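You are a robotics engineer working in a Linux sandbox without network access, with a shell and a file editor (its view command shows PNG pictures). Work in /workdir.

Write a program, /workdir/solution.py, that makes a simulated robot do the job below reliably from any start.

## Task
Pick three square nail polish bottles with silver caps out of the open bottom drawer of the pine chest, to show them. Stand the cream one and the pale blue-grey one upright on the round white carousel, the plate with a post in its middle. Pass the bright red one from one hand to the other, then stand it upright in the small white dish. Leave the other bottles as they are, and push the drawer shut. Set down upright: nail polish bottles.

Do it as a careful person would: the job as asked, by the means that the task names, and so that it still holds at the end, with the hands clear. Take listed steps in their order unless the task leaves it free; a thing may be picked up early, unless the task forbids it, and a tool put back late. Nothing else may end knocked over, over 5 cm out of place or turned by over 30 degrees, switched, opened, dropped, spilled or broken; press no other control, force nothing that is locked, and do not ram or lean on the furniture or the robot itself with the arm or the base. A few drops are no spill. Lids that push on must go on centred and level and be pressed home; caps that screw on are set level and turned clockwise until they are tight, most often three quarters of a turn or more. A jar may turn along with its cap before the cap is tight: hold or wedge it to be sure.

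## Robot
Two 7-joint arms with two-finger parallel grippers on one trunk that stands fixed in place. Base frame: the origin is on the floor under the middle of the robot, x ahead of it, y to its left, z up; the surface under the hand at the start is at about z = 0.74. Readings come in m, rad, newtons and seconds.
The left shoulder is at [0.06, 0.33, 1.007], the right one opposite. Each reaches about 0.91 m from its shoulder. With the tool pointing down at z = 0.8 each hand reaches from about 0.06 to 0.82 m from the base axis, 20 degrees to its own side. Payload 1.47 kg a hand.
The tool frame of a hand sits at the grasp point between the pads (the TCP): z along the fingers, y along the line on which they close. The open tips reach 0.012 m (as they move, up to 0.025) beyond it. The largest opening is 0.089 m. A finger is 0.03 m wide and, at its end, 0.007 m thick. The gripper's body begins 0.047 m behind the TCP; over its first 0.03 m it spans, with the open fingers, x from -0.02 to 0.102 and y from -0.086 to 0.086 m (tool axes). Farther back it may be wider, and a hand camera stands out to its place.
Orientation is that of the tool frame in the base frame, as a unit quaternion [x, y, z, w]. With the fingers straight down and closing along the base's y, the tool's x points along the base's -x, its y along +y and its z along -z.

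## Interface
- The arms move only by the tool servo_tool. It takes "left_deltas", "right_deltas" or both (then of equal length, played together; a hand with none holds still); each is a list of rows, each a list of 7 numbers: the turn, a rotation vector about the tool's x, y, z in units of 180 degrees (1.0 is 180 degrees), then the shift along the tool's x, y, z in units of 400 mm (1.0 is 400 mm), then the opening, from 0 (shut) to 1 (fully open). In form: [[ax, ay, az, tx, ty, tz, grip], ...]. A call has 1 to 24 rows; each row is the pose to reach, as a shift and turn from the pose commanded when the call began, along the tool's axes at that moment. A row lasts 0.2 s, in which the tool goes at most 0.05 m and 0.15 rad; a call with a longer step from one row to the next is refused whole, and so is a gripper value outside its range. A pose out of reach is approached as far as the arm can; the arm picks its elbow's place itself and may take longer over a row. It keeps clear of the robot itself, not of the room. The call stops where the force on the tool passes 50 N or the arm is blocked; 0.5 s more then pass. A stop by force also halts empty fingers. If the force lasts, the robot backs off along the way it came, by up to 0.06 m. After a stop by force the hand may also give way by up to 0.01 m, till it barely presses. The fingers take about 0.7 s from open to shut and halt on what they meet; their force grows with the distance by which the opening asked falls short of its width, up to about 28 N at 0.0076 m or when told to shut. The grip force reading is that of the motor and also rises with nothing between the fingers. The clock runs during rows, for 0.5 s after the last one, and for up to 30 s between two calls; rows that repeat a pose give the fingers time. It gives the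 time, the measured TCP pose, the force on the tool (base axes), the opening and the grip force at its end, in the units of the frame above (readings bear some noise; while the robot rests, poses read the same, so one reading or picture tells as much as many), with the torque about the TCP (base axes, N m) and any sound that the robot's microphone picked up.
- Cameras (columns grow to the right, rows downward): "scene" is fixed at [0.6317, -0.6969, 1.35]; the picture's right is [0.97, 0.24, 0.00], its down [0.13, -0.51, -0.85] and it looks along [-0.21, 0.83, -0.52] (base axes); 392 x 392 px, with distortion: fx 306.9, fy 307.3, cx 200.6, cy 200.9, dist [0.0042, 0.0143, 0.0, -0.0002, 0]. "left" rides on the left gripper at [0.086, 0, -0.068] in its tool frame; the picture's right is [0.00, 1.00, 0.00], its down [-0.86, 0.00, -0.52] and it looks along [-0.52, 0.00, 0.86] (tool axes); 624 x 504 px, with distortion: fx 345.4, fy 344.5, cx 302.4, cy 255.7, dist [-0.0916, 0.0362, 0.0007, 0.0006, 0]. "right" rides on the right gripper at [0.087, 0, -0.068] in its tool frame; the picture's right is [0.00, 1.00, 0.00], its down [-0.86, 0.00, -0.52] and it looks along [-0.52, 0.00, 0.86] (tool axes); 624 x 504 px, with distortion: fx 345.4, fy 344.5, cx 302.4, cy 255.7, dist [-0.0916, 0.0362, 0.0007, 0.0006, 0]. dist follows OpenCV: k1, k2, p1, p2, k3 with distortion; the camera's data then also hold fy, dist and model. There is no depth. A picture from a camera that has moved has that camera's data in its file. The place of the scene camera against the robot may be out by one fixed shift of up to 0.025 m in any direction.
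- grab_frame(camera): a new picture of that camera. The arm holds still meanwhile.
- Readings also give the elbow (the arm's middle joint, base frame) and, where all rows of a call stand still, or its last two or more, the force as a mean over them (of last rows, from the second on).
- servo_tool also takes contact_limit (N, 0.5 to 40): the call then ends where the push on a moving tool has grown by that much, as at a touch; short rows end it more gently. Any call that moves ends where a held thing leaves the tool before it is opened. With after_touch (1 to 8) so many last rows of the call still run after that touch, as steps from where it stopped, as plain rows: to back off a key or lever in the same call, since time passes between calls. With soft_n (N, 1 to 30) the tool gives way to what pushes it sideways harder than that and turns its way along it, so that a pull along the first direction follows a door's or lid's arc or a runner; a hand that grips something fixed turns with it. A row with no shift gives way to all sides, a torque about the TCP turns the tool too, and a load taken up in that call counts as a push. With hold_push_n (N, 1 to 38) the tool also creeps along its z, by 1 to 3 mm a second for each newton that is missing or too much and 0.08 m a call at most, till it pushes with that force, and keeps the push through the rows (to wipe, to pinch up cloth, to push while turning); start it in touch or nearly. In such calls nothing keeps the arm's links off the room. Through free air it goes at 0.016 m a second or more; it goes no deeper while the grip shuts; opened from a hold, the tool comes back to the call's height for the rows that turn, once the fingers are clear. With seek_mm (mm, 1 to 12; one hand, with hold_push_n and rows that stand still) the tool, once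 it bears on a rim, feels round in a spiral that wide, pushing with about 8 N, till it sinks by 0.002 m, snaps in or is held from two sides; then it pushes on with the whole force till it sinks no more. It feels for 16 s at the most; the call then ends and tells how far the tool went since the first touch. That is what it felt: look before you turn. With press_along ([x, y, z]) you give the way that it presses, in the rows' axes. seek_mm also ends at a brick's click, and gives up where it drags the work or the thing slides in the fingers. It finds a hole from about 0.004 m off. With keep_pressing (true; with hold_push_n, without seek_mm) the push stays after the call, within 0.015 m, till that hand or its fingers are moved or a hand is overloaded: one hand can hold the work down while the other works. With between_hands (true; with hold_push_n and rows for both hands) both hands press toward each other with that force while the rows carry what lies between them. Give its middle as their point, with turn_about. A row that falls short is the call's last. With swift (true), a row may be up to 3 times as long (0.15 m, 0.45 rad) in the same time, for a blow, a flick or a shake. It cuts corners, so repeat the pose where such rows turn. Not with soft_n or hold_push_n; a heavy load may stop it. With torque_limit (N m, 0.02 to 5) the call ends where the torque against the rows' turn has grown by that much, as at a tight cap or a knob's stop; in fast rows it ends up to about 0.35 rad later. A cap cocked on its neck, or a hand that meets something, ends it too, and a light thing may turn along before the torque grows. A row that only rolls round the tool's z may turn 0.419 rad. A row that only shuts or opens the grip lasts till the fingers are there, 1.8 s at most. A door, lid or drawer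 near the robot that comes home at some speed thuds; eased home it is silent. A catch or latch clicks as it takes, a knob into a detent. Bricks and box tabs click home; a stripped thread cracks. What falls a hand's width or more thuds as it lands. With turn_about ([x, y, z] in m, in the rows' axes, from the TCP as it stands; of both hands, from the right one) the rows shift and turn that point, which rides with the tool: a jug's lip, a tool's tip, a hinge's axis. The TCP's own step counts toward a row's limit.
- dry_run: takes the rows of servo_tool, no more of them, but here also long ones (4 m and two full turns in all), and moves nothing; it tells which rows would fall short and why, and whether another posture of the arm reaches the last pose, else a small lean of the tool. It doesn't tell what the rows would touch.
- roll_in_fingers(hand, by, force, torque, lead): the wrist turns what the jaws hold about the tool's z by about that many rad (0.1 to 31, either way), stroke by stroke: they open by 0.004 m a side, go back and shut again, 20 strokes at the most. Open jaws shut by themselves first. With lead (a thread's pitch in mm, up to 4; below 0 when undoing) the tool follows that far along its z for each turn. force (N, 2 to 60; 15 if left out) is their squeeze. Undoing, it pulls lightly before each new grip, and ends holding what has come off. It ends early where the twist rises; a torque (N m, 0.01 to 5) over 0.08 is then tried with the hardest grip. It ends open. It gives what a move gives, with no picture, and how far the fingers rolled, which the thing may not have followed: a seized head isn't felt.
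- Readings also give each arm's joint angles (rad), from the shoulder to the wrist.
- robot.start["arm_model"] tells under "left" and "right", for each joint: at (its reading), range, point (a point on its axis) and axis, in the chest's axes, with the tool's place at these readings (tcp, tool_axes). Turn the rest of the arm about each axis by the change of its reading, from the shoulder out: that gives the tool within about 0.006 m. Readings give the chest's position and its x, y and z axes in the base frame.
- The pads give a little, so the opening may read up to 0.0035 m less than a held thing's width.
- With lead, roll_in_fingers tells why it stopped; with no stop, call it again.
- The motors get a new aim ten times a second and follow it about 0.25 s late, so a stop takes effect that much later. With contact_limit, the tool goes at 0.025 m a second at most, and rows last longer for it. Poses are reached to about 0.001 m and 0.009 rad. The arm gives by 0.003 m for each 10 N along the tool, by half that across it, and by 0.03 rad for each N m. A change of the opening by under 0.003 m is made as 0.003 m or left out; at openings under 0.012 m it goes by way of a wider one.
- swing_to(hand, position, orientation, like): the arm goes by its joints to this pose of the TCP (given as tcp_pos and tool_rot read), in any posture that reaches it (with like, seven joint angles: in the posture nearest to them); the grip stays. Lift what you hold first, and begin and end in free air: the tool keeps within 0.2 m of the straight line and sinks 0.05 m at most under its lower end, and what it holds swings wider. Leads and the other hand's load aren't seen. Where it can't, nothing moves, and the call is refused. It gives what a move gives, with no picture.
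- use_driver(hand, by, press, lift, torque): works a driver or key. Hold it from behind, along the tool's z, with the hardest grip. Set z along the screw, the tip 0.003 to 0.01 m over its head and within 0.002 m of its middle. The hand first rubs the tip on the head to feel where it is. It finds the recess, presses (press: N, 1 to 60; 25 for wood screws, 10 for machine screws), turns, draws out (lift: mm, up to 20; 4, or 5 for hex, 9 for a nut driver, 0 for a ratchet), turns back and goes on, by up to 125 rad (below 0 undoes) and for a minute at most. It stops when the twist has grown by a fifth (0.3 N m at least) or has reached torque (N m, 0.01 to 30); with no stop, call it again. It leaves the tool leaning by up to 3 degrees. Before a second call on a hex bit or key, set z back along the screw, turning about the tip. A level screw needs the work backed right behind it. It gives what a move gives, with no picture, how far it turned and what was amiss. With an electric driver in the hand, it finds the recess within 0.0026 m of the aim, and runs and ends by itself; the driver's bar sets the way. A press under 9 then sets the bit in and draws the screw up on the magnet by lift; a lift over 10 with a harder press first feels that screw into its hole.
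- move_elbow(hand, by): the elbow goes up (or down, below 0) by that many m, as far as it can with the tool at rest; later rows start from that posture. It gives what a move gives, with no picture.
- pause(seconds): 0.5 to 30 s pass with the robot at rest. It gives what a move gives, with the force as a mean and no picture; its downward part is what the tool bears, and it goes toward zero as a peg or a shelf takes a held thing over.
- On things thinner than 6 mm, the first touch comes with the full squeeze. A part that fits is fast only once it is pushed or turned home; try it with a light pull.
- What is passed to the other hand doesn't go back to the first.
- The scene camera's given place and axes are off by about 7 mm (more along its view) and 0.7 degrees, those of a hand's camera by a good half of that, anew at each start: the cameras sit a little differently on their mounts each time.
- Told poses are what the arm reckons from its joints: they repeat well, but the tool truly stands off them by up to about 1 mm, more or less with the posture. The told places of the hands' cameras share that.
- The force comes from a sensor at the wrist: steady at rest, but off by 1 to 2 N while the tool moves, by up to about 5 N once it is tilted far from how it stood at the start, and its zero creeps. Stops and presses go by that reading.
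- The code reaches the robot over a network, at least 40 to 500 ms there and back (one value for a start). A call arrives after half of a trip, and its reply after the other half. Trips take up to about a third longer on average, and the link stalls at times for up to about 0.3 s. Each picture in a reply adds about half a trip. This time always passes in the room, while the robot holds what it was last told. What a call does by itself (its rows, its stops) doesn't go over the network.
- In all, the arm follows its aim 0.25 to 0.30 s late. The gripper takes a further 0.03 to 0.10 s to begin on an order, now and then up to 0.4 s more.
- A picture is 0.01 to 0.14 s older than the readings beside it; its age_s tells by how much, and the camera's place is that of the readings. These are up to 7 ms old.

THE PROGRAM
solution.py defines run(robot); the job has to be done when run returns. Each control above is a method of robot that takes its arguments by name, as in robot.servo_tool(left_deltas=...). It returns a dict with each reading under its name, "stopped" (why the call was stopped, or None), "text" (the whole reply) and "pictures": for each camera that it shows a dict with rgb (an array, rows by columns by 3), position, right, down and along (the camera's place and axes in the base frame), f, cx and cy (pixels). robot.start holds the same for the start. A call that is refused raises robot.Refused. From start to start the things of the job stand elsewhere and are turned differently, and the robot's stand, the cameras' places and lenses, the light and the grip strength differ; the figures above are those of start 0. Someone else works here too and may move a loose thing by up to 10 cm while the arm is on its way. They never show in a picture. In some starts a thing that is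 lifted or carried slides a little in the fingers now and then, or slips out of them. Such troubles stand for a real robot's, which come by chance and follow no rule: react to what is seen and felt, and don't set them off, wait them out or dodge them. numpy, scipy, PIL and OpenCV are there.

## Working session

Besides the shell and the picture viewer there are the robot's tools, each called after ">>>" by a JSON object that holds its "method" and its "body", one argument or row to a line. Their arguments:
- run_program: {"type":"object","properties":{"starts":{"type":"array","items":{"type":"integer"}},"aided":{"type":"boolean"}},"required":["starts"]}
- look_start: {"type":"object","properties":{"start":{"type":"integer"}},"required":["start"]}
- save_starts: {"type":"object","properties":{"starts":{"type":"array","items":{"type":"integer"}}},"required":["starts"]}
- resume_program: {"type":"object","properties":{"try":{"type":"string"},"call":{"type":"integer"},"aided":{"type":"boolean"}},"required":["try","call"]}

Start 0 reads:
time_s: 0.0
left_tcp_pos: [0.3645, 0.1433, 1.1266]
left_tool_rot: [0.0, 1.0, 0.0, 0.0]
left_ft_force: [0.0, 0.0, 0.0]
left_torque: [0.0, 0.0, 0.0]
left_width: 0.0887
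left_finger_force: 0.0
left_joint angles: [0.829, -0.396, -0.211, 1.962, -0.082, 1.567, -2.506]
left_elbow: [0.0241, 0.386, 1.2971]
right_tcp_pos: [0.371, -0.1253, 1.1298]
right_tool_rot: [0.0, 1.0, 0.0, 0.0]
right_ft_force: [0.0, 0.0, 0.0]
right_torque: [0.0, 0.0, 0.0]
right_width: 0.0887
right_finger_force: 0.0
right_joint angles: [0.976, -0.354, -0.305, 1.909, -0.105, 1.571, -2.456]
right_elbow: [0.0419, -0.3839, 1.2991]
chest position: [-0.0, -0.0, 1.007]
chest axes: [[1.0, -0.0002, 0.0], [0.0002, 1.0, 0.0], [0.0, 0.0, 1.0]]
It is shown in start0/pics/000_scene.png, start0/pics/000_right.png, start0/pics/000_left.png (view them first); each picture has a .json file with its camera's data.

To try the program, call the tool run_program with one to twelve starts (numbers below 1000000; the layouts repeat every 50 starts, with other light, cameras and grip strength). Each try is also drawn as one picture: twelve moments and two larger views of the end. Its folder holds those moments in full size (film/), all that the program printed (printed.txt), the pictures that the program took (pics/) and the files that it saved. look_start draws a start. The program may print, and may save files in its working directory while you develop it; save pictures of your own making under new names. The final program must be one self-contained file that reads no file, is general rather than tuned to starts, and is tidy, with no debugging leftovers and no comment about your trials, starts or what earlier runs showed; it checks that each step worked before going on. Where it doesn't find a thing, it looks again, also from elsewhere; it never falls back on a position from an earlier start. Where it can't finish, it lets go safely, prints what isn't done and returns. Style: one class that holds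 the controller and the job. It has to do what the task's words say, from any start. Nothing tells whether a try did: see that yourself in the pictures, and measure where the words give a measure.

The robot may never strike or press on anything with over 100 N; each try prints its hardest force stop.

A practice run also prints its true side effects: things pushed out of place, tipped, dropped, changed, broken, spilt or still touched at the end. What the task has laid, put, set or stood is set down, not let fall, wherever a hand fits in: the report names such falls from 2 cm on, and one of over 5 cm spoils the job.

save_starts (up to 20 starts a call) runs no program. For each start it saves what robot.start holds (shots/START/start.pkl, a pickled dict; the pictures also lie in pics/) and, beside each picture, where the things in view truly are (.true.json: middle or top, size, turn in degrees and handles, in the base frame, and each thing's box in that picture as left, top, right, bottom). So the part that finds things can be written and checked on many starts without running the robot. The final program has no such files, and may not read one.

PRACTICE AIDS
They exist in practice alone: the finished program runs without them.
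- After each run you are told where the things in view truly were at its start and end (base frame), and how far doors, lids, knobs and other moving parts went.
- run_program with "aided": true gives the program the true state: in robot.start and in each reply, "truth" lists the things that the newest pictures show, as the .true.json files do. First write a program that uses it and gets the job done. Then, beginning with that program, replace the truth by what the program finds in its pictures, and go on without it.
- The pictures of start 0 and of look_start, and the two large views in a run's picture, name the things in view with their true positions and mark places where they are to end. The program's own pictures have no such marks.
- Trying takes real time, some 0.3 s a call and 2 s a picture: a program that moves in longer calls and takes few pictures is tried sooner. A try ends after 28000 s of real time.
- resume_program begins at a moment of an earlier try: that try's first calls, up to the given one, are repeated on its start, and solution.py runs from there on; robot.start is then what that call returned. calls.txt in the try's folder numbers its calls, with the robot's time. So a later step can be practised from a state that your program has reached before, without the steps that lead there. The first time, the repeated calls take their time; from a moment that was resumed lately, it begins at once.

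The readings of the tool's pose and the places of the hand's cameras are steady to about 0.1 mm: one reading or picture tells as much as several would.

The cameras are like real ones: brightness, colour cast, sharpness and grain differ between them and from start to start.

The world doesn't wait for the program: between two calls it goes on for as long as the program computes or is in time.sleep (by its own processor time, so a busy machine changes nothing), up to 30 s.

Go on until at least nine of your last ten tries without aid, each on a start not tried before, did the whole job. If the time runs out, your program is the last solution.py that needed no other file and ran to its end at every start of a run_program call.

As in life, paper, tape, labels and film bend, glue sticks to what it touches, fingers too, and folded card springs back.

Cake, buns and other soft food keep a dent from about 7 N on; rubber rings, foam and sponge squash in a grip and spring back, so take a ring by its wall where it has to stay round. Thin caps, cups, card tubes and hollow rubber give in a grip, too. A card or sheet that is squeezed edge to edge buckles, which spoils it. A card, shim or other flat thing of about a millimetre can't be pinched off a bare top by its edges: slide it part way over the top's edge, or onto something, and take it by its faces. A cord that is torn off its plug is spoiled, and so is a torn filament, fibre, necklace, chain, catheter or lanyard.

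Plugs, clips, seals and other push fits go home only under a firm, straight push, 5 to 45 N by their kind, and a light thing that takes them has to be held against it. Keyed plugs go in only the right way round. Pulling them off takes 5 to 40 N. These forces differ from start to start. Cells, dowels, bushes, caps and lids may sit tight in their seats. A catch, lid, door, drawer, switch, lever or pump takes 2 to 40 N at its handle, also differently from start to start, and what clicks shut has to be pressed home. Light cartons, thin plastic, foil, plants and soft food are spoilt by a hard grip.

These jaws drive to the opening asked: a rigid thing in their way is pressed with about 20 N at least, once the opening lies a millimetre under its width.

```bash
cd /workdir; ls -laR . | head -50; cat start0/pics/*.json; nproc; free -g; python3 -c "import cv2, numpy, scipy; print(cv2.__version__, numpy.__version__, scipy.__version__)"
```

```text
.:
total 16
drwxr-xr-x  4 agent agent 4096 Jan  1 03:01 .
drwxr-xr-x 22 root  root  4096 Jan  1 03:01 ..
drwxr-xr-x  2 agent agent 4096 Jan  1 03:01 pics
drwxr-xr-x  3 agent agent 4096 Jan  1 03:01 start0

./pics:
total 8
drwxr-xr-x 2 agent agent 4096 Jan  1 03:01 .
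drwxr-xr-x 4 agent agent 4096 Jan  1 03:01 ..

./start0:
total 12
drwxr-xr-x 3 agent agent 4096 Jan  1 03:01 .
drwxr-xr-x 4 agent agent 4096 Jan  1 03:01 ..
drwxr-xr-x 2 agent agent 4096 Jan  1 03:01 pics

./start0/pics:
total 1004
drwxr-xr-x 2 agent agent   4096 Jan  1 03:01 .
drwxr-xr-x 3 agent agent   4096 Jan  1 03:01 ..
-rw-r--r-- 1 agent agent    268 Jan  1  1970 000_left.json
-rw-r--r-- 1 agent agent 413325 Jan  1  1970 000_left.png
-rw-r--r-- 1 agent agent    274 Jan  1  1970 000_right.json
-rw-r--r-- 1 agent agent 362359 Jan  1  1970 000_right.png
-rw-r--r-- 1 agent agent    270 Jan  1  1970 000_scene.json
-rw-r--r-- 1 agent agent 227918 Jan  1  1970 000_scene.png
{"position": [0.279, 0.1425, 1.1938], "right": [-0.0009, 1.0, 0.0014], "down": [0.8571, 0.0, 0.5151], "along": [0.5151, 0.0016, -0.8571], "f": 345.4, "cx": 302.4, "cy": 255.7, "fy": 344.5, "dist": [-0.0916, 0.0362, 0.0007, 0.0006, 0], "model": "radial", "age_s": 0.09}{"position": [0.2842, -0.1255, 1.1972], "right": [-0.0011, 1.0, 0.0011], "down": [0.8572, 0.0003, 0.5149], "along": [0.5149, 0.0015, -0.8572], "f": 345.4, "cx": 302.4, "cy": 255.7, "fy": 344.5, "dist": [-0.0916, 0.0362, 0.0007, 0.0006, 0], "model": "radial", "age_s": 0.074}{"position": [0.6317, -0.6969, 1.35], "right": [0.9702, 0.2422, 0.0], "down": [0.1263, -0.506, -0.8532], "along": [-0.2067, 0.8278, -0.5215], "f": 306.9, "cx": 200.6, "cy": 200.9, "fy": 307.3, "dist": [0.0042, 0.0143, 0.0, -0.0002, 0], "model": "radial", "age_s": 0.074}2
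               total        used        free      shared  buff/cache   available
Mem:               3           0           3           0           0           3
Swap:              0           0           0
4.12.0 2.3.5 1.16.1
```

View /workdir/start0/pics/000_scene.png

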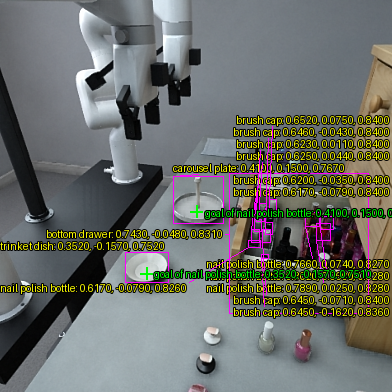

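View /workdir/start0/pics/000_right.png

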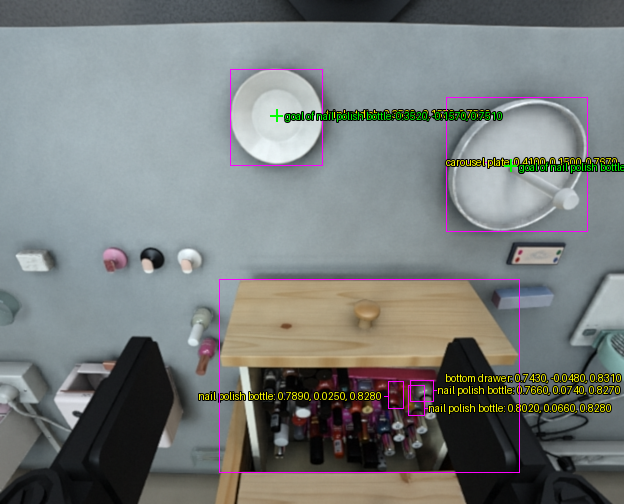

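View /workdir/start0/pics/000_left.png

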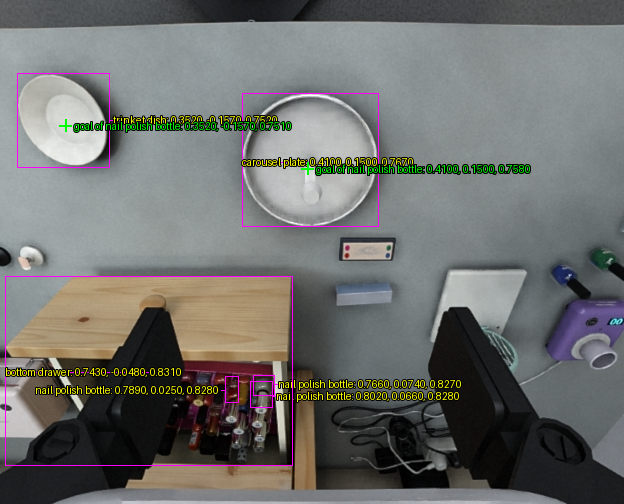

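>>> {"method": "save_starts", "body": {
  "starts": [0,1,2,3,4,5,6,7,8,9,10,11,12,13,14,15,16,17,18,19]
}}

```text
shots/0: start.pkl, pics/000_scene.true.json, pics/000_right.true.json, pics/000_left.true.json
shots/1: start.pkl, pics/000_scene.true.json, pics/000_right.true.json, pics/000_left.true.json
shots/2: start.pkl, pics/000_scene.true.json, pics/000_right.true.json, pics/000_left.true.json
shots/3: start.pkl, pics/000_scene.true.json, pics/000_right.true.json, pics/000_left.true.json
shots/4: start.pkl, pics/000_scene.true.json, pics/000_right.true.json, pics/000_left.true.json
shots/5: start.pkl, pics/000_scene.true.json, pics/000_right.true.json, pics/000_left.true.json
shots/6: start.pkl, pics/000_scene.true.json, pics/000_right.true.json, pics/000_left.true.json
shots/7: start.pkl, pics/000_scene.true.json, pics/000_right.true.json, pics/000_left.true.json
shots/8: start.pkl, pics/000_scene.true.json, pics/000_right.true.json, pics/000_left.true.json
shots/9: start.pkl, pics/000_scene.true.json, pics/000_right.true.json, pics/000_left.true.json
shots/10: start.pkl, pics/000_scene.true.json, pics/000_right.true.json, pics/000_left.true.json
shots/11: start.pkl, pics/000_scene.true.json, pics/000_right.true.json, pics/000_left.true.json
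shots/12: start.pkl, pics/000_scene.true.json, pics/000_right.true.json, pics/000_left.true.json
shots/13: start.pkl, pics/000_scene.true.json, pics/000_right.true.json, pics/000_left.true.json
shots/14: start.pkl, pics/000_scene.true.json, pics/000_right.true.json, pics/000_left.true.json
shots/15: start.pkl, pics/000_scene.true.json, pics/000_right.true.json, pics/000_left.true.json
shots/16: start.pkl, pics/000_scene.true.json, pics/000_right.true.json, pics/000_left.true.json
shots/17: start.pkl, pics/000_scene.true.json, pics/000_right.true.json, pics/000_left.true.json
shots/18: start.pkl, pics/000_scene.true.json, pics/000_right.true.json, pics/000_left.true.json
shots/19: start.pkl, pics/000_scene.true.json, pics/000_right.true.json, pics/000_left.true.json
```

>>> {"method": "look_start", "body": {
  "start": 1
}}

```text
time_s: 0.0
left_tcp_pos: [0.3021, 0.2497, 1.1581]
left_tool_rot: [0.0, 1.0, 0.0, 0.001]
left_ft_force: [0.0, 0.0, 0.0]
left_torque: [0.0, 0.0, 0.0]
left_width: 0.0888
left_finger_force: 0.2
left_joint angles: [1.147, -0.806, -0.419, 2.058, -0.311, 1.833, -2.375]
left_elbow: [0.0061, 0.5009, 1.2441]
right_tcp_pos: [0.3886, -0.0479, 1.094]
right_tool_rot: [0.0, 1.0, 0.0, 0.0]
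right_ft_force: [0.0, 0.0, 0.0]
right_torque: [0.0, 0.0, 0.0]
right_width: 0.0888
right_finger_force: 0.1
right_joint angles: [0.644, -0.152, 0.059, 1.841, 0.009, 1.45, -2.44]
right_elbow: [0.064, -0.3231, 1.3049]
chest position: [0.0, 0.0, 1.0069]
chest axes: [[1.0, -0.0002, 0.0], [0.0002, 1.0, 0.0], [0.0, 0.0, 1.0]]
pictures: runs/002_start1/pics/000_scene.png, runs/002_start1/pics/000_right.png, runs/002_start1/pics/000_left.png
```

```bash
cd /workdir; ls -R shots/0 runs; cat shots/0/pics/000_scene.true.json; echo; cat shots/0/pics/000_right.true.json; echo; python3 -c "
import pickle
s=pickle.load(open('shots/0/start.pkl','rb'))
for k,v in s.items():
    if k=='pictures':
        for c,p in v.items(): print(c,{a:(b if a!='rgb' else b.shape) for a,b in p.items()})
    else: print(k,repr(v))
"
```

```text
runs:
002_start1

runs/002_start1:
pics

runs/002_start1/pics:
000_left.json
000_left.png
000_right.json
000_right.png
000_scene.json
000_scene.png

shots/0:
pics
start.pkl

shots/0/pics:
000_left.json
000_left.png
000_left.true.json
000_right.json
000_right.png
000_right.true.json
000_scene.json
000_scene.png
000_scene.true.json
{"time_s": 0.0, "things": [{"name": "nail polish bottle", "centre": [0.766, 0.074, 0.827], "size": [0.033, 0.031, 0.051], "yaw": -78.0, "tilt": 0, "foot_top_z": [0.801, 0.853], "box": [305, 212, 319, 226]}, {"name": "polish carousel", "top": [0.41, 0.15, 0.758], "size": [0.114, 0.114], "yaw": -90.0}, {"name": "nail polish bottle", "centre": [0.802, 0.066, 0.828], "size": [0.033, 0.031, 0.053], "yaw": -84.0, "tilt": 0, "foot_top_z": [0.801, 0.854], "box": [320, 216, 333, 229]}, {"name": "nail polish bottle", "centre": [0.789, 0.025, 0.828], "size": [0.033, 0.031, 0.053], "yaw": -90.0, "tilt": 0, "foot_top_z": [0.801, 0.854], "box": [316, 223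, 330, 240]}, {"name": "trinket dish", "centre": [0.352, -0.157, 0.752], "size": [0.11, 0.11, 0.024], "yaw": 10.0, "tilt": 0, "foot_top_z": [0.74, 0.764], "box": [125, 252, 168, 282]}, {"name": "bottom drawer", "centre": [0.743, -0.048, 0.831], "handles": [[0.555, -0.048, 0.87]], "moves": "slides", "axis": [-1.0, 0.0, 0.0], "now": 0.253, "shut_open": [0.0, 0.27], "box": [229, 173, 368, 313]}, {"name": "carousel plate", "centre": [0.41, 0.15, 0.767], "moves": "turns", "axis": [0.0, 0.0, 1.0], "pivot": [0.41, 0.15, 0.74], "now": -0.0, "shut_open": [0.0, 360.0], "box": [173, 176, 223, 223]}, {"name": "brush cap", "centre": [0.617, -0.079, 0.84], "size": [0.018, 0.018, 0.058], "yaw": -94.0, "tilt": 0, "foot_top_z": [0.81, 0.869], "box": [251, 229, 259, 242]}, {"name": "brush cap", "centre": [0.62, -0.035, 0.84], "size": [0.018, 0.018, 0.058], "yaw": -94.0, "tilt": 0, "foot_top_z": [0.811, 0.869], "box": [254, 219, 261, 231]}, {"name": "brush cap", "centre": [0.625, 0.044, 0.84], "size": [0.018, 0.018, 0.058], "yaw": -94.0, "tilt": 0, "foot_top_z": [0.811, 0.869], "box": [259, 203, 266, 215]}, {"name": "brush cap", "centre": [0.645, -0.071, 0.84], "size": [0.018, 0.018, 0.058], "yaw": -94.0, "tilt": 0, "foot_top_z": [0.81, 0.869], "box": [262, 229, 270, 242]}, {"name": "brush cap", "centre": [0.645, -0.162, 0.836], "size": [0.017, 0.017, 0.059], "yaw": -60.0, "tilt": 0, "foot_top_z": [0.807, 0.866], "box": [261, 254, 268, 258]}, {"name": "brush cap", "centre": [0.623, 0.011, 0.84], "size": [0.018, 0.018, 0.058], "yaw": -94.0, "tilt": 0, "foot_top_z": [0.811, 0.869], "box": [256, 210, 264, 221]}, {"name": "brush cap", "centre": [0.646, -0.043, 0.84], "size": [0.018, 0.018, 0.058], "yaw": -94.0, "tilt": 0, "foot_top_z": [0.811, 0.869], "box": [265, 222, 272, 234]}, {"name": "nail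 polish bottle", "centre": [0.617, -0.079, 0.826], "size": [0.026, 0.026, 0.05], "yaw": -94.0, "tilt": 0, "foot_top_z": [0.802, 0.851], "box": [248, 240, 260, 247]}, {"name": "brush cap", "centre": [0.652, 0.075, 0.84], "size": [0.018, 0.018, 0.058], "yaw": -94.0, "tilt": 0, "foot_top_z": [0.811, 0.869], "box": [269, 199, 276, 211]}]}
{"time_s": 0.0, "things": [{"name": "nail polish bottle", "centre": [0.766, 0.074, 0.827], "size": [0.033, 0.031, 0.051], "yaw": -78.0, "tilt": 0, "foot_top_z": [0.801, 0.853], "box": [410, 380, 433, 401]}, {"name": "polish carousel", "top": [0.41, 0.15, 0.758], "size": [0.114, 0.114], "yaw": -90.0}, {"name": "nail polish bottle", "centre": [0.802, 0.066, 0.828], "size": [0.033, 0.031, 0.053], "yaw": -84.0, "tilt": 0, "foot_top_z": [0.801, 0.854], "box": [408, 385, 424, 415]}, {"name": "nail polish bottle", "centre": [0.789, 0.025, 0.828], "size": [0.033, 0.031, 0.053], "yaw": -90.0, "tilt": 0, "foot_top_z": [0.801, 0.854], "box": [388, 381, 403, 408]}, {"name": "trinket dish", "centre": [0.352, -0.157, 0.752], "size": [0.11, 0.11, 0.024], "yaw": 10.0, "tilt": 0, "foot_top_z": [0.74, 0.764], "box": [230, 69, 322, 165]}, {"name": "bottom drawer", "centre": [0.743, -0.048, 0.831], "handles": [[0.555, -0.048, 0.87]], "moves": "slides", "axis": [-1.0, 0.0, 0.0], "now": 0.253, "shut_open": [0.0, 0.27], "box": [219, 279, 519, 472]}, {"name": "carousel plate", "centre": [0.41, 0.15, 0.767], "moves": "turns", "axis": [0.0, 0.0, 1.0], "pivot": [0.41, 0.15, 0.74], "now": -0.0, "shut_open": [0.0, 360.0], "box": [446, 97, 587, 231]}, {"name": "brush cap", "centre": [0.617, -0.079, 0.84], "size": [0.018, 0.018, 0.058], "yaw": -94.0, "tilt": 0, "foot_top_z": [0.81, 0.869]}, {"name": "brush cap", "centre": [0.62, -0.035, 0.84], "size": [0.018, 0.018, 0.058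], "yaw": -94.0, "tilt": 0, "foot_top_z": [0.811, 0.869]}, {"name": "brush cap", "centre": [0.625, 0.044, 0.84], "size": [0.018, 0.018, 0.058], "yaw": -94.0, "tilt": 0, "foot_top_z": [0.811, 0.869]}, {"name": "brush cap", "centre": [0.645, -0.071, 0.84], "size": [0.018, 0.018, 0.058], "yaw": -94.0, "tilt": 0, "foot_top_z": [0.81, 0.869]}, {"name": "brush cap", "centre": [0.645, -0.162, 0.836], "size": [0.017, 0.017, 0.059], "yaw": -60.0, "tilt": 0, "foot_top_z": [0.807, 0.866]}, {"name": "brush cap", "centre": [0.623, 0.011, 0.84], "size": [0.018, 0.018, 0.058], "yaw": -94.0, "tilt": 0, "foot_top_z": [0.811, 0.869]}, {"name": "brush cap", "centre": [0.646, -0.043, 0.84], "size": [0.018, 0.018, 0.058], "yaw": -94.0, "tilt": 0, "foot_top_z": [0.811, 0.869]}, {"name": "nail polish bottle", "centre": [0.617, -0.079, 0.826], "size": [0.026, 0.026, 0.05], "yaw": -94.0, "tilt": 0, "foot_top_z": [0.802, 0.851]}, {"name": "brush cap", "centre": [0.652, 0.075, 0.84], "size": [0.018, 0.018, 0.058], "yaw": -94.0, "tilt": 0, "foot_top_z": [0.811, 0.869]}]}
stopped None
text 'time_s: 0.0\nleft_tcp_pos: [0.3645, 0.1433, 1.1266]\nleft_tool_rot: [0.0, 1.0, 0.0, 0.0]\nleft_ft_force: [0.0, 0.0, 0.0]\nleft_torque: [0.0, 0.0, 0.0]\nleft_width: 0.0887\nleft_finger_force: 0.0\nleft_joint angles: [0.829, -0.396, -0.211, 1.962, -0.082, 1.567, -2.506]\nleft_elbow: [0.0241, 0.386, 1.2971]\nright_tcp_pos: [0.371, -0.1253, 1.1298]\nright_tool_rot: [0.0, 1.0, 0.0, 0.0]\nright_ft_force: [0.0, 0.0, 0.0]\nright_torque: [0.0, 0.0, 0.0]\nright_width: 0.0887\nright_finger_force: 0.0\nright_joint angles: [0.976, -0.354, -0.305, 1.909, -0.105, 1.571, -2.456]\nright_elbow: [0.0419, -0.3839, 1.2991]\nchest position: [-0.0, -0.0, 1.007]\nchest axes: [[1.0, -0.0002, 0.0], [0.0002, 1.0, 0.0], [0.0, 0.0, 1.0]]'
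time_s 0.0
left_tcp_pos [0.3645, 0.1433, 1.1266]
left_tool_rot [0.0, 1.0, 0.0, 0.0]
left_ft_force [0.0, 0.0, 0.0]
left_torque [0.0, 0.0, 0.0]
left_width 0.0887
left_finger_force 0.0
left_joint angles [0.829, -0.396, -0.211, 1.962, -0.082, 1.567, -2.506]
left_elbow [0.0241, 0.386, 1.2971]
right_tcp_pos [0.371, -0.1253, 1.1298]
right_tool_rot [0.0, 1.0, 0.0, 0.0]
right_ft_force [0.0, 0.0, 0.0]
right_torque [0.0, 0.0, 0.0]
right_width 0.0887
right_finger_force 0.0
right_joint angles [0.976, -0.354, -0.305, 1.909, -0.105, 1.571, -2.456]
right_elbow [0.0419, -0.3839, 1.2991]
chest position [-0.0, -0.0, 1.007]
chest axes [[1.0, -0.0002, 0.0], [0.0002, 1.0, 0.0], [0.0, 0.0, 1.0]]
scene {'position': array([ 0.6317, -0.6969,  1.35  ]), 'right': array([0.9702, 0.2422, 0.    ]), 'down': array([ 0.1263, -0.506 , -0.8532]), 'along': array([-0.2067,  0.8278, -0.5215]), 'f': 306.9, 'cx': 200.6, 'cy': 200.9, 'fy': 307.3, 'dist': array([ 0.0042,  0.0143,  0.    , -0.0002,  0.    ]), 'model': 'radial', 'age_s': 0.074, 'rgb': (392, 392, 3)}
right {'position': array([ 0.2842, -0.1255,  1.1972]), 'right': array([-0.0011,  1.    ,  0.0011]), 'down': array([8.572e-01, 3.000e-04, 5.149e-01]), 'along': array([ 0.5149,  0.0015, -0.8572]), 'f': 345.4, 'cx': 302.4, 'cy': 255.7, 'fy': 344.5, 'dist': array([-0.0916,  0.0362,  0.0007,  0.0006,  0.    ]), 'model': 'radial', 'age_s': 0.074, 'rgb': (504, 624, 3)}
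left {'position': array([0.279 , 0.1425, 1.1938]), 'right': array([-9.0e-04,  1.0e+00,  1.4e-03]), 'down': array([0.8571, 0.    , 0.5151]), 'along': array([ 0.5151,  0.0016, -0.8571]), 'f': 345.4, 'cx': 302.4, 'cy': 255.7, 'fy': 344.5, 'dist': array([-0.0916,  0.0362,  0.0007,  0.0006,  0.    ]), 'model': 'radial', 'age_s': 0.09, 'rgb': (504, 624, 3)}
arm_model {'left': {'at': [0.82973, -0.39671, -0.21188, 1.96245, -0.08168, 1.56818, -2.50699], 'range': [[-3.05433, 3.05433], [-2.02458, 2.05949], [-3.05433, 3.05433], [-0.05236, 3.15905], [-3.05433, 3.05433], [-1.65806, 3.10669], [-3.05433, 3.05433]], 'point': [[0.06, 0.33, 0.0], [0.06, 0.33, 0.0], [-0.0164, 0.4135, 0.2702], [0.0237, 0.3861, 0.2901], [0.3035, 0.188, 0.3663], [0.3035, 0.188, 0.3663], [0.3647, 0.1431, 0.2693]], 'axis': [[0.0, 0.0, -1.0], [0.7378, 0.675, 0.0], [0.2609, -0.2851, -0.9223], [0.5904, 0.803, -0.0812], [-0.8055, 0.5926, 0.0029], [0.5926, 0.8055, 0.0004], [0.0, -0.0005, 1.0]], 'slides': [False, False, False, False, False, False, False], 'tcp': [0.3647, 0.1431, 0.1195], 'tool_axes': [[-1.0, -0.0003, 0.0], [-0.0003, 1.0, 0.0005], [0.0, 0.0005, -1.0]]}, 'right': {'at': [0.97494, -0.35517, -0.30613, 1.91009, -0.10472, 1.57149, -2.4555], 'range': [[-3.05433, 3.05433], [-2.02458, 2.05949], [-3.05433, 3.05433], [-0.05236, 3.15905], [-3.05433, 3.05433], [-1.65806, 3.10669], [-3.05433, 3.05433]], 'point': [[0.06, -0.33, 0.0], [0.06, -0.33, 0.0], [0.0028, -0.4143, 0.2747], [0.0423, -0.3843, 0.2921], [0.3122, -0.1735, 0.3694], [0.3122, -0.1735, 0.3694], [0.371, -0.1252, 0.2724]], 'axis': [[0.0, 0.0, 1.0], [-0.8277, 0.5612, 0.0], [-0.1951, -0.2878, 0.9376], [-0.6307, 0.7689, 0.1048], [0.7732, 0.6341, 0.0005], [-0.6341, 0.7732, 0.0003], [-0.0002, 0.0001, -1.0]], 'slides': [False, False, False, False, False, False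, False], 'tcp': [0.3709, -0.1252, 0.1226], 'tool_axes': [[-1.0, -0.0008, 0.0002], [-0.0008, 1.0, 0.0001], [-0.0002, 0.0001, -1.0]]}}
```

```bash
cd /workdir; mkdir -p dev; cat > dev/summ.py <<'E'
import json,glob,pickle,sys,numpy as np
for s in sorted(int(d.split('/')[1]) for d in glob.glob('shots/*')):
    t=json.load(open(f'shots/{s}/pics/000_scene.true.json'))['things']
    st=pickle.load(open(f'shots/{s}/start.pkl','rb'))
    print('==',s,st['left_tcp_pos'],st['right_tcp_pos'],st['chest position'],st['chest axes'][0], st['pictures']['scene']['position'])
    for o in t:
        if o['name']=='brush cap' or (o['name']=='nail polish bottle' and o['size'][0]<0.03): continue
        print('   ',{k:v for k,v in o.items() if k not in('box','moves','shut_open','tilt')})
E
python3 dev/summ.py | cut -c1-220 | head -120
```

```text
== 0 [0.3645, 0.1433, 1.1266] [0.371, -0.1253, 1.1298] [-0.0, -0.0, 1.007] [1.0, -0.0002, 0.0] [ 0.6317 -0.6969  1.35  ]
    {'name': 'nail polish bottle', 'centre': [0.766, 0.074, 0.827], 'size': [0.033, 0.031, 0.051], 'yaw': -78.0, 'foot_top_z': [0.801, 0.853]}
    {'name': 'polish carousel', 'top': [0.41, 0.15, 0.758], 'size': [0.114, 0.114], 'yaw': -90.0}
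    {'name': 'nail polish bottle', 'centre': [0.802, 0.066, 0.828], 'size': [0.033, 0.031, 0.053], 'yaw': -84.0, 'foot_top_z': [0.801, 0.854]}
    {'name': 'nail polish bottle', 'centre': [0.789, 0.025, 0.828], 'size': [0.033, 0.031, 0.053], 'yaw': -90.0, 'foot_top_z': [0.801, 0.854]}
    {'name': 'trinket dish', 'centre': [0.352, -0.157, 0.752], 'size': [0.11, 0.11, 0.024], 'yaw': 10.0, 'foot_top_z': [0.74, 0.764]}
    {'name': 'bottom drawer', 'centre': [0.743, -0.048, 0.831], 'handles': [[0.555, -0.048, 0.87]], 'axis': [-1.0, 0.0, 0.0], 'now': 0.253}
    {'name': 'carousel plate', 'centre': [0.41, 0.15, 0.767], 'axis': [0.0, 0.0, 1.0], 'pivot': [0.41, 0.15, 0.74], 'now': -0.0}
== 1 [0.3021, 0.2497, 1.1581] [0.3886, -0.0479, 1.094] [0.0, 0.0, 1.0069] [1.0, -0.0002, 0.0] [ 0.7507 -0.4246  1.4713]
    {'name': 'nail polish bottle', 'centre': [0.766, 0.174, 0.827], 'size': [0.033, 0.031, 0.051], 'yaw': -78.0, 'foot_top_z': [0.801, 0.853]}
    {'name': 'polish carousel', 'top': [0.41, 0.25, 0.758], 'size': [0.114, 0.114], 'yaw': -90.0}
    {'name': 'nail polish bottle', 'centre': [0.802, 0.166, 0.828], 'size': [0.033, 0.031, 0.053], 'yaw': -84.0, 'foot_top_z': [0.801, 0.854]}
    {'name': 'nail polish bottle', 'centre': [0.789, 0.125, 0.828], 'size': [0.033, 0.031, 0.053], 'yaw': -90.0, 'foot_top_z': [0.801, 0.854]}
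    {'name': 'trinket dish', 'centre': [0.344, 0.052, 0.752], 'size': [0.11, 0.11, 0.024], 'yaw': -76.0, 'foot_top_z': [0.74, 0.764]}
    {'name': 'bottom drawer', 'centre': [0.743, 0.052, 0.831], 'handles': [[0.555, 0.052, 0.87]], 'axis': [-1.0, 0.0, 0.0], 'now': 0.253}
== 2 [0.3461, 0.1824, 1.1113] [0.4459, -0.1251, 1.0609] [-0.0, -0.0, 1.007] [1.0, -0.0002, 0.0] [ 0.7478 -0.3565  1.5451]
    {'name': 'nail polish bottle', 'centre': [0.716, 0.124, 0.827], 'size': [0.033, 0.031, 0.051], 'yaw': -78.0, 'foot_top_z': [0.801, 0.853]}
    {'name': 'polish carousel', 'top': [0.36, 0.2, 0.758], 'size': [0.114, 0.114], 'yaw': -90.0}
    {'name': 'nail polish bottle', 'centre': [0.752, 0.116, 0.828], 'size': [0.033, 0.031, 0.053], 'yaw': -84.0, 'foot_top_z': [0.801, 0.854]}
    {'name': 'nail polish bottle', 'centre': [0.739, 0.075, 0.828], 'size': [0.033, 0.031, 0.053], 'yaw': -90.0, 'foot_top_z': [0.801, 0.854]}
    {'name': 'trinket dish', 'centre': [0.335, 0.029, 0.752], 'size': [0.11, 0.11, 0.024], 'yaw': 34.0, 'foot_top_z': [0.74, 0.764]}
    {'name': 'bottom drawer', 'centre': [0.693, 0.002, 0.831], 'handles': [[0.505, 0.002, 0.87]], 'axis': [-1.0, 0.0, 0.0], 'now': 0.253}
    {'name': 'nail polish bottle', 'centre': [0.595, -0.112, 0.823], 'size': [0.031, 0.031, 0.046], 'yaw': -60.0, 'foot_top_z': [0.8, 0.846]}
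== 3 [0.3993, 0.2339, 1.0839] [0.3828, -0.0828, 1.0876] [0.0, 0.0001, 1.0069] [1.0, -0.0002, 0.0] [ 0.5597 -0.5241  1.4847]
    {'name': 'nail polish bottle', 'centre': [0.716, 0.124, 0.827], 'size': [0.033, 0.031, 0.051], 'yaw': -78.0, 'foot_top_z': [0.801, 0.853]}
    {'name': 'polish carousel', 'top': [0.36, 0.2, 0.758], 'size': [0.114, 0.114], 'yaw': -90.0}
    {'name': 'nail polish bottle', 'centre': [0.752, 0.116, 0.828], 'size': [0.033, 0.031, 0.053], 'yaw': -84.0, 'foot_top_z': [0.801, 0.854]}
    {'name': 'nail polish bottle', 'centre': [0.739, 0.075, 0.828], 'size': [0.033, 0.031, 0.053], 'yaw': -90.0, 'foot_top_z': [0.801, 0.854]}
    {'name': 'trinket dish', 'centre': [0.342, -0.075, 0.752], 'size': [0.11, 0.11, 0.024], 'yaw': 175.0, 'foot_top_z': [0.74, 0.764]}
    {'name': 'bottom drawer', 'centre': [0.693, 0.002, 0.831], 'handles': [[0.505, 0.002, 0.87]], 'axis': [-1.0, 0.0, 0.0], 'now': 0.253}
    {'name': 'carousel plate', 'centre': [0.36, 0.2, 0.767], 'axis': [0.0, 0.0, 1.0], 'pivot': [0.36, 0.2, 0.74], 'now': -0.0}
== 4 [0.3537, 0.1671, 1.1275] [0.3628, -0.1482, 1.1346] [0.0001, 0.0002, 1.0071] [1.0, -0.0002, 0.0] [ 0.5873 -0.5185  1.5515]
    {'name': 'nail polish bottle', 'centre': [0.716, 0.024, 0.827], 'size': [0.033, 0.031, 0.051], 'yaw': -78.0, 'foot_top_z': [0.801, 0.853]}
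    {'name': 'polish carousel', 'top': [0.36, 0.1, 0.758], 'size': [0.114, 0.114], 'yaw': -90.0}
    {'name': 'nail polish bottle', 'centre': [0.752, 0.016, 0.828], 'size': [0.033, 0.031, 0.053], 'yaw': -84.0, 'foot_top_z': [0.801, 0.854]}
    {'name': 'nail polish bottle', 'centre': [0.739, -0.025, 0.828], 'size': [0.033, 0.031, 0.053], 'yaw': -90.0, 'foot_top_z': [0.801, 0.854]}
    {'name': 'trinket dish', 'centre': [0.342, -0.138, 0.752], 'size': [0.11, 0.11, 0.024], 'yaw': 15.0, 'foot_top_z': [0.74, 0.764]}
    {'name': 'bottom drawer', 'centre': [0.693, -0.098, 0.831], 'handles': [[0.505, -0.098, 0.87]], 'axis': [-1.0, 0.0, 0.0], 'now': 0.253}
    {'name': 'carousel plate', 'centre': [0.36, 0.1, 0.767], 'axis': [0.0, 0.0, 1.0], 'pivot': [0.36, 0.1, 0.74], 'now': -0.0}
== 5 [0.3218, 0.2227, 1.1446] [0.3883, -0.0477, 1.1176] [-0.0002, -0.0001, 1.0069] [1.0, -0.0002, 0.0] [ 0.6813 -0.437   1.4994]
    {'name': 'nail polish bottle', 'centre': [0.766, 0.174, 0.827], 'size': [0.033, 0.031, 0.051], 'yaw': -78.0, 'foot_top_z': [0.801, 0.853]}
    {'name': 'polish carousel', 'top': [0.41, 0.25, 0.758], 'size': [0.114, 0.114], 'yaw': -90.0}
    {'name': 'nail polish bottle', 'centre': [0.802, 0.166, 0.828], 'size': [0.033, 0.031, 0.053], 'yaw': -84.0, 'foot_top_z': [0.801, 0.854]}
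    {'name': 'nail polish bottle', 'centre': [0.789, 0.125, 0.828], 'size': [0.033, 0.031, 0.053], 'yaw': -90.0, 'foot_top_z': [0.801, 0.854]}
    {'name': 'trinket dish', 'centre': [0.375, 0.002, 0.752], 'size': [0.11, 0.11, 0.024], 'yaw': -16.0, 'foot_top_z': [0.74, 0.764]}
    {'name': 'bottom drawer', 'centre': [0.743, 0.052, 0.831], 'handles': [[0.555, 0.052, 0.87]], 'axis': [-1.0, 0.0, 0.0], 'now': 0.253}
    {'name': 'carousel plate', 'centre': [0.41, 0.25, 0.767], 'axis': [0.0, 0.0, 1.0], 'pivot': [0.41, 0.25, 0.74], 'now': -0.0}
== 6 [0.3923, 0.245, 1.0595] [0.3765, -0.1069, 1.0747] [0.0, 0.0001, 1.0069] [1.0, -0.0002, 0.0] [ 0.5918 -0.4803  1.4825]
    {'name': 'nail polish bottle', 'centre': [0.716, 0.124, 0.827], 'size': [0.033, 0.031, 0.051], 'yaw': -78.0, 'foot_top_z': [0.801, 0.853]}
    {'name': 'polish carousel', 'top': [0.36, 0.2, 0.758], 'size': [0.114, 0.114], 'yaw': -90.0}
    {'name': 'nail polish bottle', 'centre': [0.752, 0.116, 0.828], 'size': [0.033, 0.031, 0.053], 'yaw': -84.0, 'foot_top_z': [0.801, 0.854]}
    {'name': 'nail polish bottle', 'centre': [0.739, 0.075, 0.828], 'size': [0.033, 0.031, 0.053], 'yaw': -90.0, 'foot_top_z': [0.801, 0.854]}
    {'name': 'trinket dish', 'centre': [0.416, -0.047, 0.752], 'size': [0.11, 0.11, 0.024], 'yaw': -5.0, 'foot_top_z': [0.74, 0.764]}
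    {'name': 'bottom drawer', 'centre': [0.693, 0.002, 0.831], 'handles': [[0.505, 0.002, 0.87]], 'axis': [-1.0, 0.0, 0.0], 'now': 0.253}
    {'name': 'carousel plate', 'centre': [0.36, 0.2, 0.767], 'axis': [0.0, 0.0, 1.0], 'pivot': [0.36, 0.2, 0.74], 'now': -0.0}
== 7 [0.3443, 0.1873, 1.1373] [0.3637, -0.1444, 1.1294] [0.0002, -0.0001, 1.0071] [1.0, -0.0002, 0.0] [ 0.6797 -0.6996  1.4695]
    {'name': 'nail polish bottle', 'centre': [0.716, 0.124, 0.827], 'size': [0.033, 0.031, 0.051], 'yaw': -78.0, 'foot_top_z': [0.801, 0.853]}
    {'name': 'polish carousel', 'top': [0.36, 0.2, 0.758], 'size': [0.114, 0.114], 'yaw': -90.0}
    {'name': 'nail polish bottle', 'centre': [0.752, 0.116, 0.828], 'size': [0.033, 0.031, 0.053], 'yaw': -84.0, 'foot_top_z': [0.801, 0.854]}
    {'name': 'nail polish bottle', 'centre': [0.739, 0.075, 0.828], 'size': [0.033, 0.031, 0.053], 'yaw': -90.0, 'foot_top_z': [0.801, 0.854]}
    {'name': 'trinket dish', 'centre': [0.339, -0.314, 0.752], 'size': [0.11, 0.11, 0.024], 'yaw': 43.0, 'foot_top_z': [0.74, 0.764]}
    {'name': 'bottom drawer', 'centre': [0.693, 0.002, 0.831], 'handles': [[0.505, 0.002, 0.87]], 'axis': [-1.0, 0.0, 0.0], 'now': 0.253}
    {'name': 'carousel plate', 'centre': [0.36, 0.2, 0.767], 'axis': [0.0, 0.0, 1.0], 'pivot': [0.36, 0.2, 0.74], 'now': -0.0}
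== 8 [0.4219, 0.1903, 1.1176] [0.3704, -0.1284, 1.123] [-0.0002, -0.0001, 1.0071] [1.0, -0.0002, 0.0] [ 0.5574 -0.7711  1.4956]
    {'name': 'nail polish bottle', 'centre': [0.716, 0.124, 0.827], 'size': [0.033, 0.031, 0.051], 'yaw': -78.0, 'foot_top_z': [0.801, 0.853]}
    {'name': 'polish carousel', 'top': [0.36, 0.2, 0.758], 'size': [0.114, 0.114], 'yaw': -90.0}
    {'name': 'nail polish bottle', 'centre': [0.752, 0.116, 0.828], 'size': [0.033, 0.031, 0.053], 'yaw': -84.0, 'foot_top_z': [0.801, 0.854]}
    {'name': 'nail polish bottle', 'centre': [0.739, 0.075, 0.828], 'size': [0.033, 0.031, 0.053], 'yaw': -90.0, 'foot_top_z': [0.801, 0.854]}
    {'name': 'trinket dish', 'centre': [0.305, -0.364, 0.752], 'size': [0.11, 0.11, 0.024], 'yaw': 123.0, 'foot_top_z': [0.74, 0.764]}
    {'name': 'bottom drawer', 'centre': [0.693, 0.002, 0.831], 'handles': [[0.505, 0.002, 0.87]], 'axis': [-1.0, 0.0, 0.0], 'now': 0.253}
    {'name': 'carousel plate', 'centre': [0.36, 0.2, 0.767], 'axis': [0.0, 0.0, 1.0], 'pivot': [0.36, 0.2, 0.74], 'now': -0.0}
== 9 [0.4084, 0.2179, 1.0587] [0.3761, -0.1086, 1.0846] [0.0001, -0.0001, 1.0068] [1.0, -0.0002, 0.0] [ 0.6489 -0.4476  1.6176]
    {'name': 'nail polish bottle', 'centre': [0.716, 0.124, 0.827], 'size': [0.033, 0.031, 0.051], 'yaw': -78.0, 'foot_top_z': [0.801, 0.853]}
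    {'name': 'polish carousel', 'top': [0.36, 0.2, 0.758], 'size': [0.114, 0.114], 'yaw': -90.0}
    {'name': 'nail polish bottle', 'centre': [0.752, 0.116, 0.828], 'size': [0.033, 0.031, 0.053], 'yaw': -84.0, 'foot_top_z': [0.801, 0.854]}
    {'name': 'nail polish bottle', 'centre': [0.739, 0.075, 0.828], 'size': [0.033, 0.031, 0.053], 'yaw': -90.0, 'foot_top_z': [0.801, 0.854]}
    {'name': 'trinket dish', 'centre': [0.4, -0.261, 0.752], 'size': [0.11, 0.11, 0.024], 'yaw': 92.0, 'foot_top_z': [0.74, 0.764]}
    {'name': 'bottom drawer', 'centre': [0.693, 0.002, 0.831], 'handles': [[0.505, 0.002, 0.87]], 'axis': [-1.0, 0.0, 0.0], 'now': 0.253}
    {'name': 'carousel plate', 'centre': [0.36, 0.2, 0.767], 'axis': [0.0, 0.0, 1.0], 'pivot': [0.36, 0.2, 0.74], 'now': -0.0}
== 10 [0.3511, 0.3015, 1.142] [0.3797, -0.0987, 1.0663] [0.0, -0.0001, 1.007] [1.0, -0.0002, 0.0] [0.7068 0.4779 1.5822]
    {'name': 'nail polish bottle', 'centre': [0.716, 0.174, 0.827], 'size': [0.033, 0.031, 0.051], 'yaw': -78.0, 'foot_top_z': [0.801, 0.853]}
    {'name': 'polish carousel', 'top': [0.36, 0.25, 0.758], 'size': [0.114, 0.114], 'yaw': -90.0}
    {'name': 'nail polish bottle', 'centre': [0.752, 0.166, 0.828], 'size': [0.033, 0.031, 0.053], 'yaw': -84.0, 'foot_top_z': [0.801, 0.854]}
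    {'name': 'nail polish bottle', 'centre': [0.739, 0.125, 0.828], 'size': [0.033, 0.031, 0.053], 'yaw': -90.0, 'foot_top_z': [0.801, 0.854]}
    {'name': 'trinket dish', 'centre': [0.457, -0.027, 0.752], 'size': [0.11, 0.11, 0.024], 'yaw': 155.0, 'foot_top_z': [0.74, 0.764]}
    {'name': 'bottom drawer', 'centre': [0.693, 0.052, 0.831], 'handles': [[0.505, 0.052, 0.87]], 'axis': [-1.0, 0.0, 0.0], 'now': 0.253}
    {'name': 'nail polish bottle', 'centre': [0.595, -0.062, 0.823], 'size': [0.031, 0.031, 0.046], 'yaw': -60.0, 'foot_top_z': [0.8, 0.846]}
== 11 [0.3566, 0.2944, 1.1409] [0.3873, -0.0572, 1.0845] [-0.0, -0.0001, 1.007] [1.0, -0.0002, 0.0] [ 0.6428 -0.4529  1.4517]
    {'name': 'nail polish bottle', 'centre': [0.716, 0.174, 0.827], 'size': [0.033, 0.031, 0.051], 'yaw': -78.0, 'foot_top_z': [0.801, 0.853]}
    {'name': 'polish carousel', 'top': [0.36, 0.25, 0.758], 'size': [0.114, 0.114], 'yaw': -90.0}
    {'name': 'nail polish bottle', 'centre': [0.752, 0.166, 0.828], 'size': [0.033, 0.031, 0.053], 'yaw': -84.0, 'foot_top_z': [0.801, 0.854]}
    {'name': 'nail polish bottle', 'centre': [0.739, 0.125, 0.828], 'size': [0.033, 0.031, 0.053], 'yaw': -90.0, 'foot_top_z': [0.801, 0.854]}
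    {'name': 'trinket dish', 'centre': [0.338, 0.041, 0.752], 'size': [0.11, 0.11, 0.024], 'yaw': -147.0, 'foot_top_z': [0.74, 0.764]}
    {'name': 'bottom drawer', 'centre': [0.693, 0.052, 0.831], 'handles': [[0.505, 0.052, 0.87]], 'axis': [-1.0, 0.0, 0.0], 'now': 0.253}
== 12 [0.3737, 0.2733, 1.0745] [0.3788, -0.0989, 1.1518] [-0.0001, 0.0, 1.007] [1.0, -0.0002, 0.0] [ 0.721  -0.3417  1.582 ]
    {'name': 'nail polish bottle', 'centre': [0.716, 0.124, 0.827], 'size': [0.033, 0.031, 0.051], 'yaw': -78.0, 'foot_top_z': [0.801, 0.853]}
    {'name': 'polish carousel', 'top': [0.36, 0.2, 0.758], 'size': [0.114, 0.114], 'yaw': -90.0}
    {'name': 'nail polish bottle', 'centre': [0.752, 0.116, 0.828], 'size': [0.033, 0.031, 0.053], 'yaw': -84.0, 'foot_top_z': [0.801, 0.854]}
    {'name': 'nail polish bottle', 'centre': [0.739, 0.075, 0.828], 'size': [0.033, 0.031, 0.053], 'yaw': -90.0, 'foot_top_z': [0.801, 0.854]}
    {'name': 'trinket dish', 'centre': [0.268, 0.015, 0.752], 'size': [0.11, 0.11, 0.024], 'yaw': 172.0, 'foot_top_z': [0.74, 0.764]}
    {'name': 'bottom drawer', 'centre': [0.693, 0.002, 0.831], 'handles': [[0.505, 0.002, 0.87]], 'axis': [-1.0, 0.0, 0.0], 'now': 0.253}
    {'name': 'carousel plate', 'centre': [0.36, 0.2, 0.767], 'axis': [0.0, 0.0, 1.0], 'pivot': [0.36, 0.2, 0.74], 'now': -0.0}
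    {'name': 'swatch plate', 'centre': [0.5, 0.29, 0.745], 'size': [0.085, 0.04, 0.01], 'yaw': -90.0, 'foot_top_z': [0.74, 0.75]}
== 13 [0.3429, 0.1883, 1.1218] [0.4345, -0.1595, 1.0629] [0.0, 0.0001, 1.0073] [1.0, -0.0002, 0.0] [0.6001 0.4689 1.5904]
    {'name': 'nail polish bottle', 'centre': [0.716, 0.074, 0.827], 'size': [0.033, 0.031, 0.051], 'yaw': -78.0, 'foot_top_z': [0.801, 0.853]}
    {'name': 'polish carousel', 'top': [0.36, 0.15, 0.758], 'size': [0.114, 0.114], 'yaw': -90.0}
    {'name': 'nail polish bottle', 'centre': [0.752, 0.066, 0.828], 'size': [0.033, 0.031, 0.053], 'yaw': -84.0, 'foot_top_z': [0.801, 0.854]}
    {'name': 'nail polish bottle', 'centre': [0.739, 0.025, 0.828], 'size': [0.033, 0.031, 0.053], 'yaw': -90.0, 'foot_top_z': [0.801, 0.854]}
    {'name': 'trinket dish', 'centre': [0.257, -0.219, 0.752], 'size': [0.11, 0.11, 0.024], 'yaw': 40.0, 'foot_top_z': [0.74, 0.764]}
    {'name': 'bottom drawer', 'centre': [0.693, -0.048, 0.831], 'handles': [[0.505, -0.048, 0.87]], 'axis': [-1.0, 0.0, 0.0], 'now': 0.253}
    {'name': 'nail polish bottle', 'centre': [0.595, -0.162, 0.823], 'size': [0.031, 0.031, 0.046], 'yaw': -60.0, 'foot_top_z': [0.8, 0.846]}
== 14 [0.3483, 0.305, 1.107] [0.461, -0.0295, 1.1106] [-0.0001, -0.0, 1.0069] [1.0, 0.0, 0.0] [ 0.5788 -1.0625  1.6649]
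    {'name': 'nail polish bottle', 'centre': [0.716, 0.225, 0.827], 'size': [0.033, 0.031, 0.051], 'yaw': -78.0, 'foot_top_z': [0.801, 0.853]}
    {'name': 'polish carousel', 'top': [0.36, 0.3, 0.758], 'size': [0.114, 0.114], 'yaw': -90.0}
    {'name': 'nail polish bottle', 'centre': [0.752, 0.217, 0.828], 'size': [0.033, 0.031, 0.053], 'yaw': -84.0, 'foot_top_z': [0.801, 0.854]}
    {'name': 'nail polish bottle', 'centre': [0.739, 0.175, 0.828], 'size': [0.033, 0.031, 0.053], 'yaw': -90.0, 'foot_top_z': [0.801, 0.854]}
    {'name': 'trinket dish', 'centre': [0.249, -0.298, 0.752], 'size': [0.11, 0.11, 0.024], 'yaw': 8.0, 'foot_top_z': [0.74, 0.764]}
    {'name': 'bottom drawer', 'centre': [0.693, 0.103, 0.831], 'handles': [[0.505, 0.103, 0.87]], 'axis': [-1.0, 0.0, 0.0], 'now': 0.253}
== 15 [0.4376, 0.3024, 1.0924] [0.3818, -0.0878, 1.1541] [-0.0, 0.0, 1.007] [1.0, -0.0002, 0.0] [ 0.6249 -0.4777  1.4501]
    {'name': 'nail polish bottle', 'centre': [0.716, 0.124, 0.827], 'size': [0.033, 0.031, 0.051], 'yaw': -78.0, 'foot_top_z': [0.801, 0.853]}
```

```bash
cd /workdir; cat > dev/mont.py <<'E'
import sys,cv2,numpy as np
def mont(files,out,cols,scale=1.0):
    ims=[cv2.imread(f) if isinstance(f,str) else f for f in files]
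    ims=[cv2.resize(i,None,fx=scale,fy=scale,interpolation=cv2.INTER_AREA if scale<1 else cv2.INTER_CUBIC) for i in ims]
    h=max(i.shape[0] for i in ims);w=max(i.shape[1] for i in ims)
    rows=(len(ims)+cols-1)//cols
    M=np.zeros((rows*h,cols*w,3),np.uint8)
    for k,i in enumerate(ims):
        r,c=divmod(k,cols);M[r*h:r*h+i.shape[0],c*w:c*w+i.shape[1]]=i
    cv2.imwrite(out,M)
if __name__=='__main__':
    mont(sys.argv[4:],sys.argv[1],int(sys.argv[2]),float(sys.argv[3]))
E
python3 dev/mont.py /tmp/m1.png 4 1 $(for i in $(seq 0 11); do echo shots/$i/pics/000_scene.png; done)
python3 dev/mont.py /tmp/m2.png 3 0.9 $(for i in $(seq 0 8); do echo shots/$i/pics/000_right.png; done)
```

```text
(no output)
```

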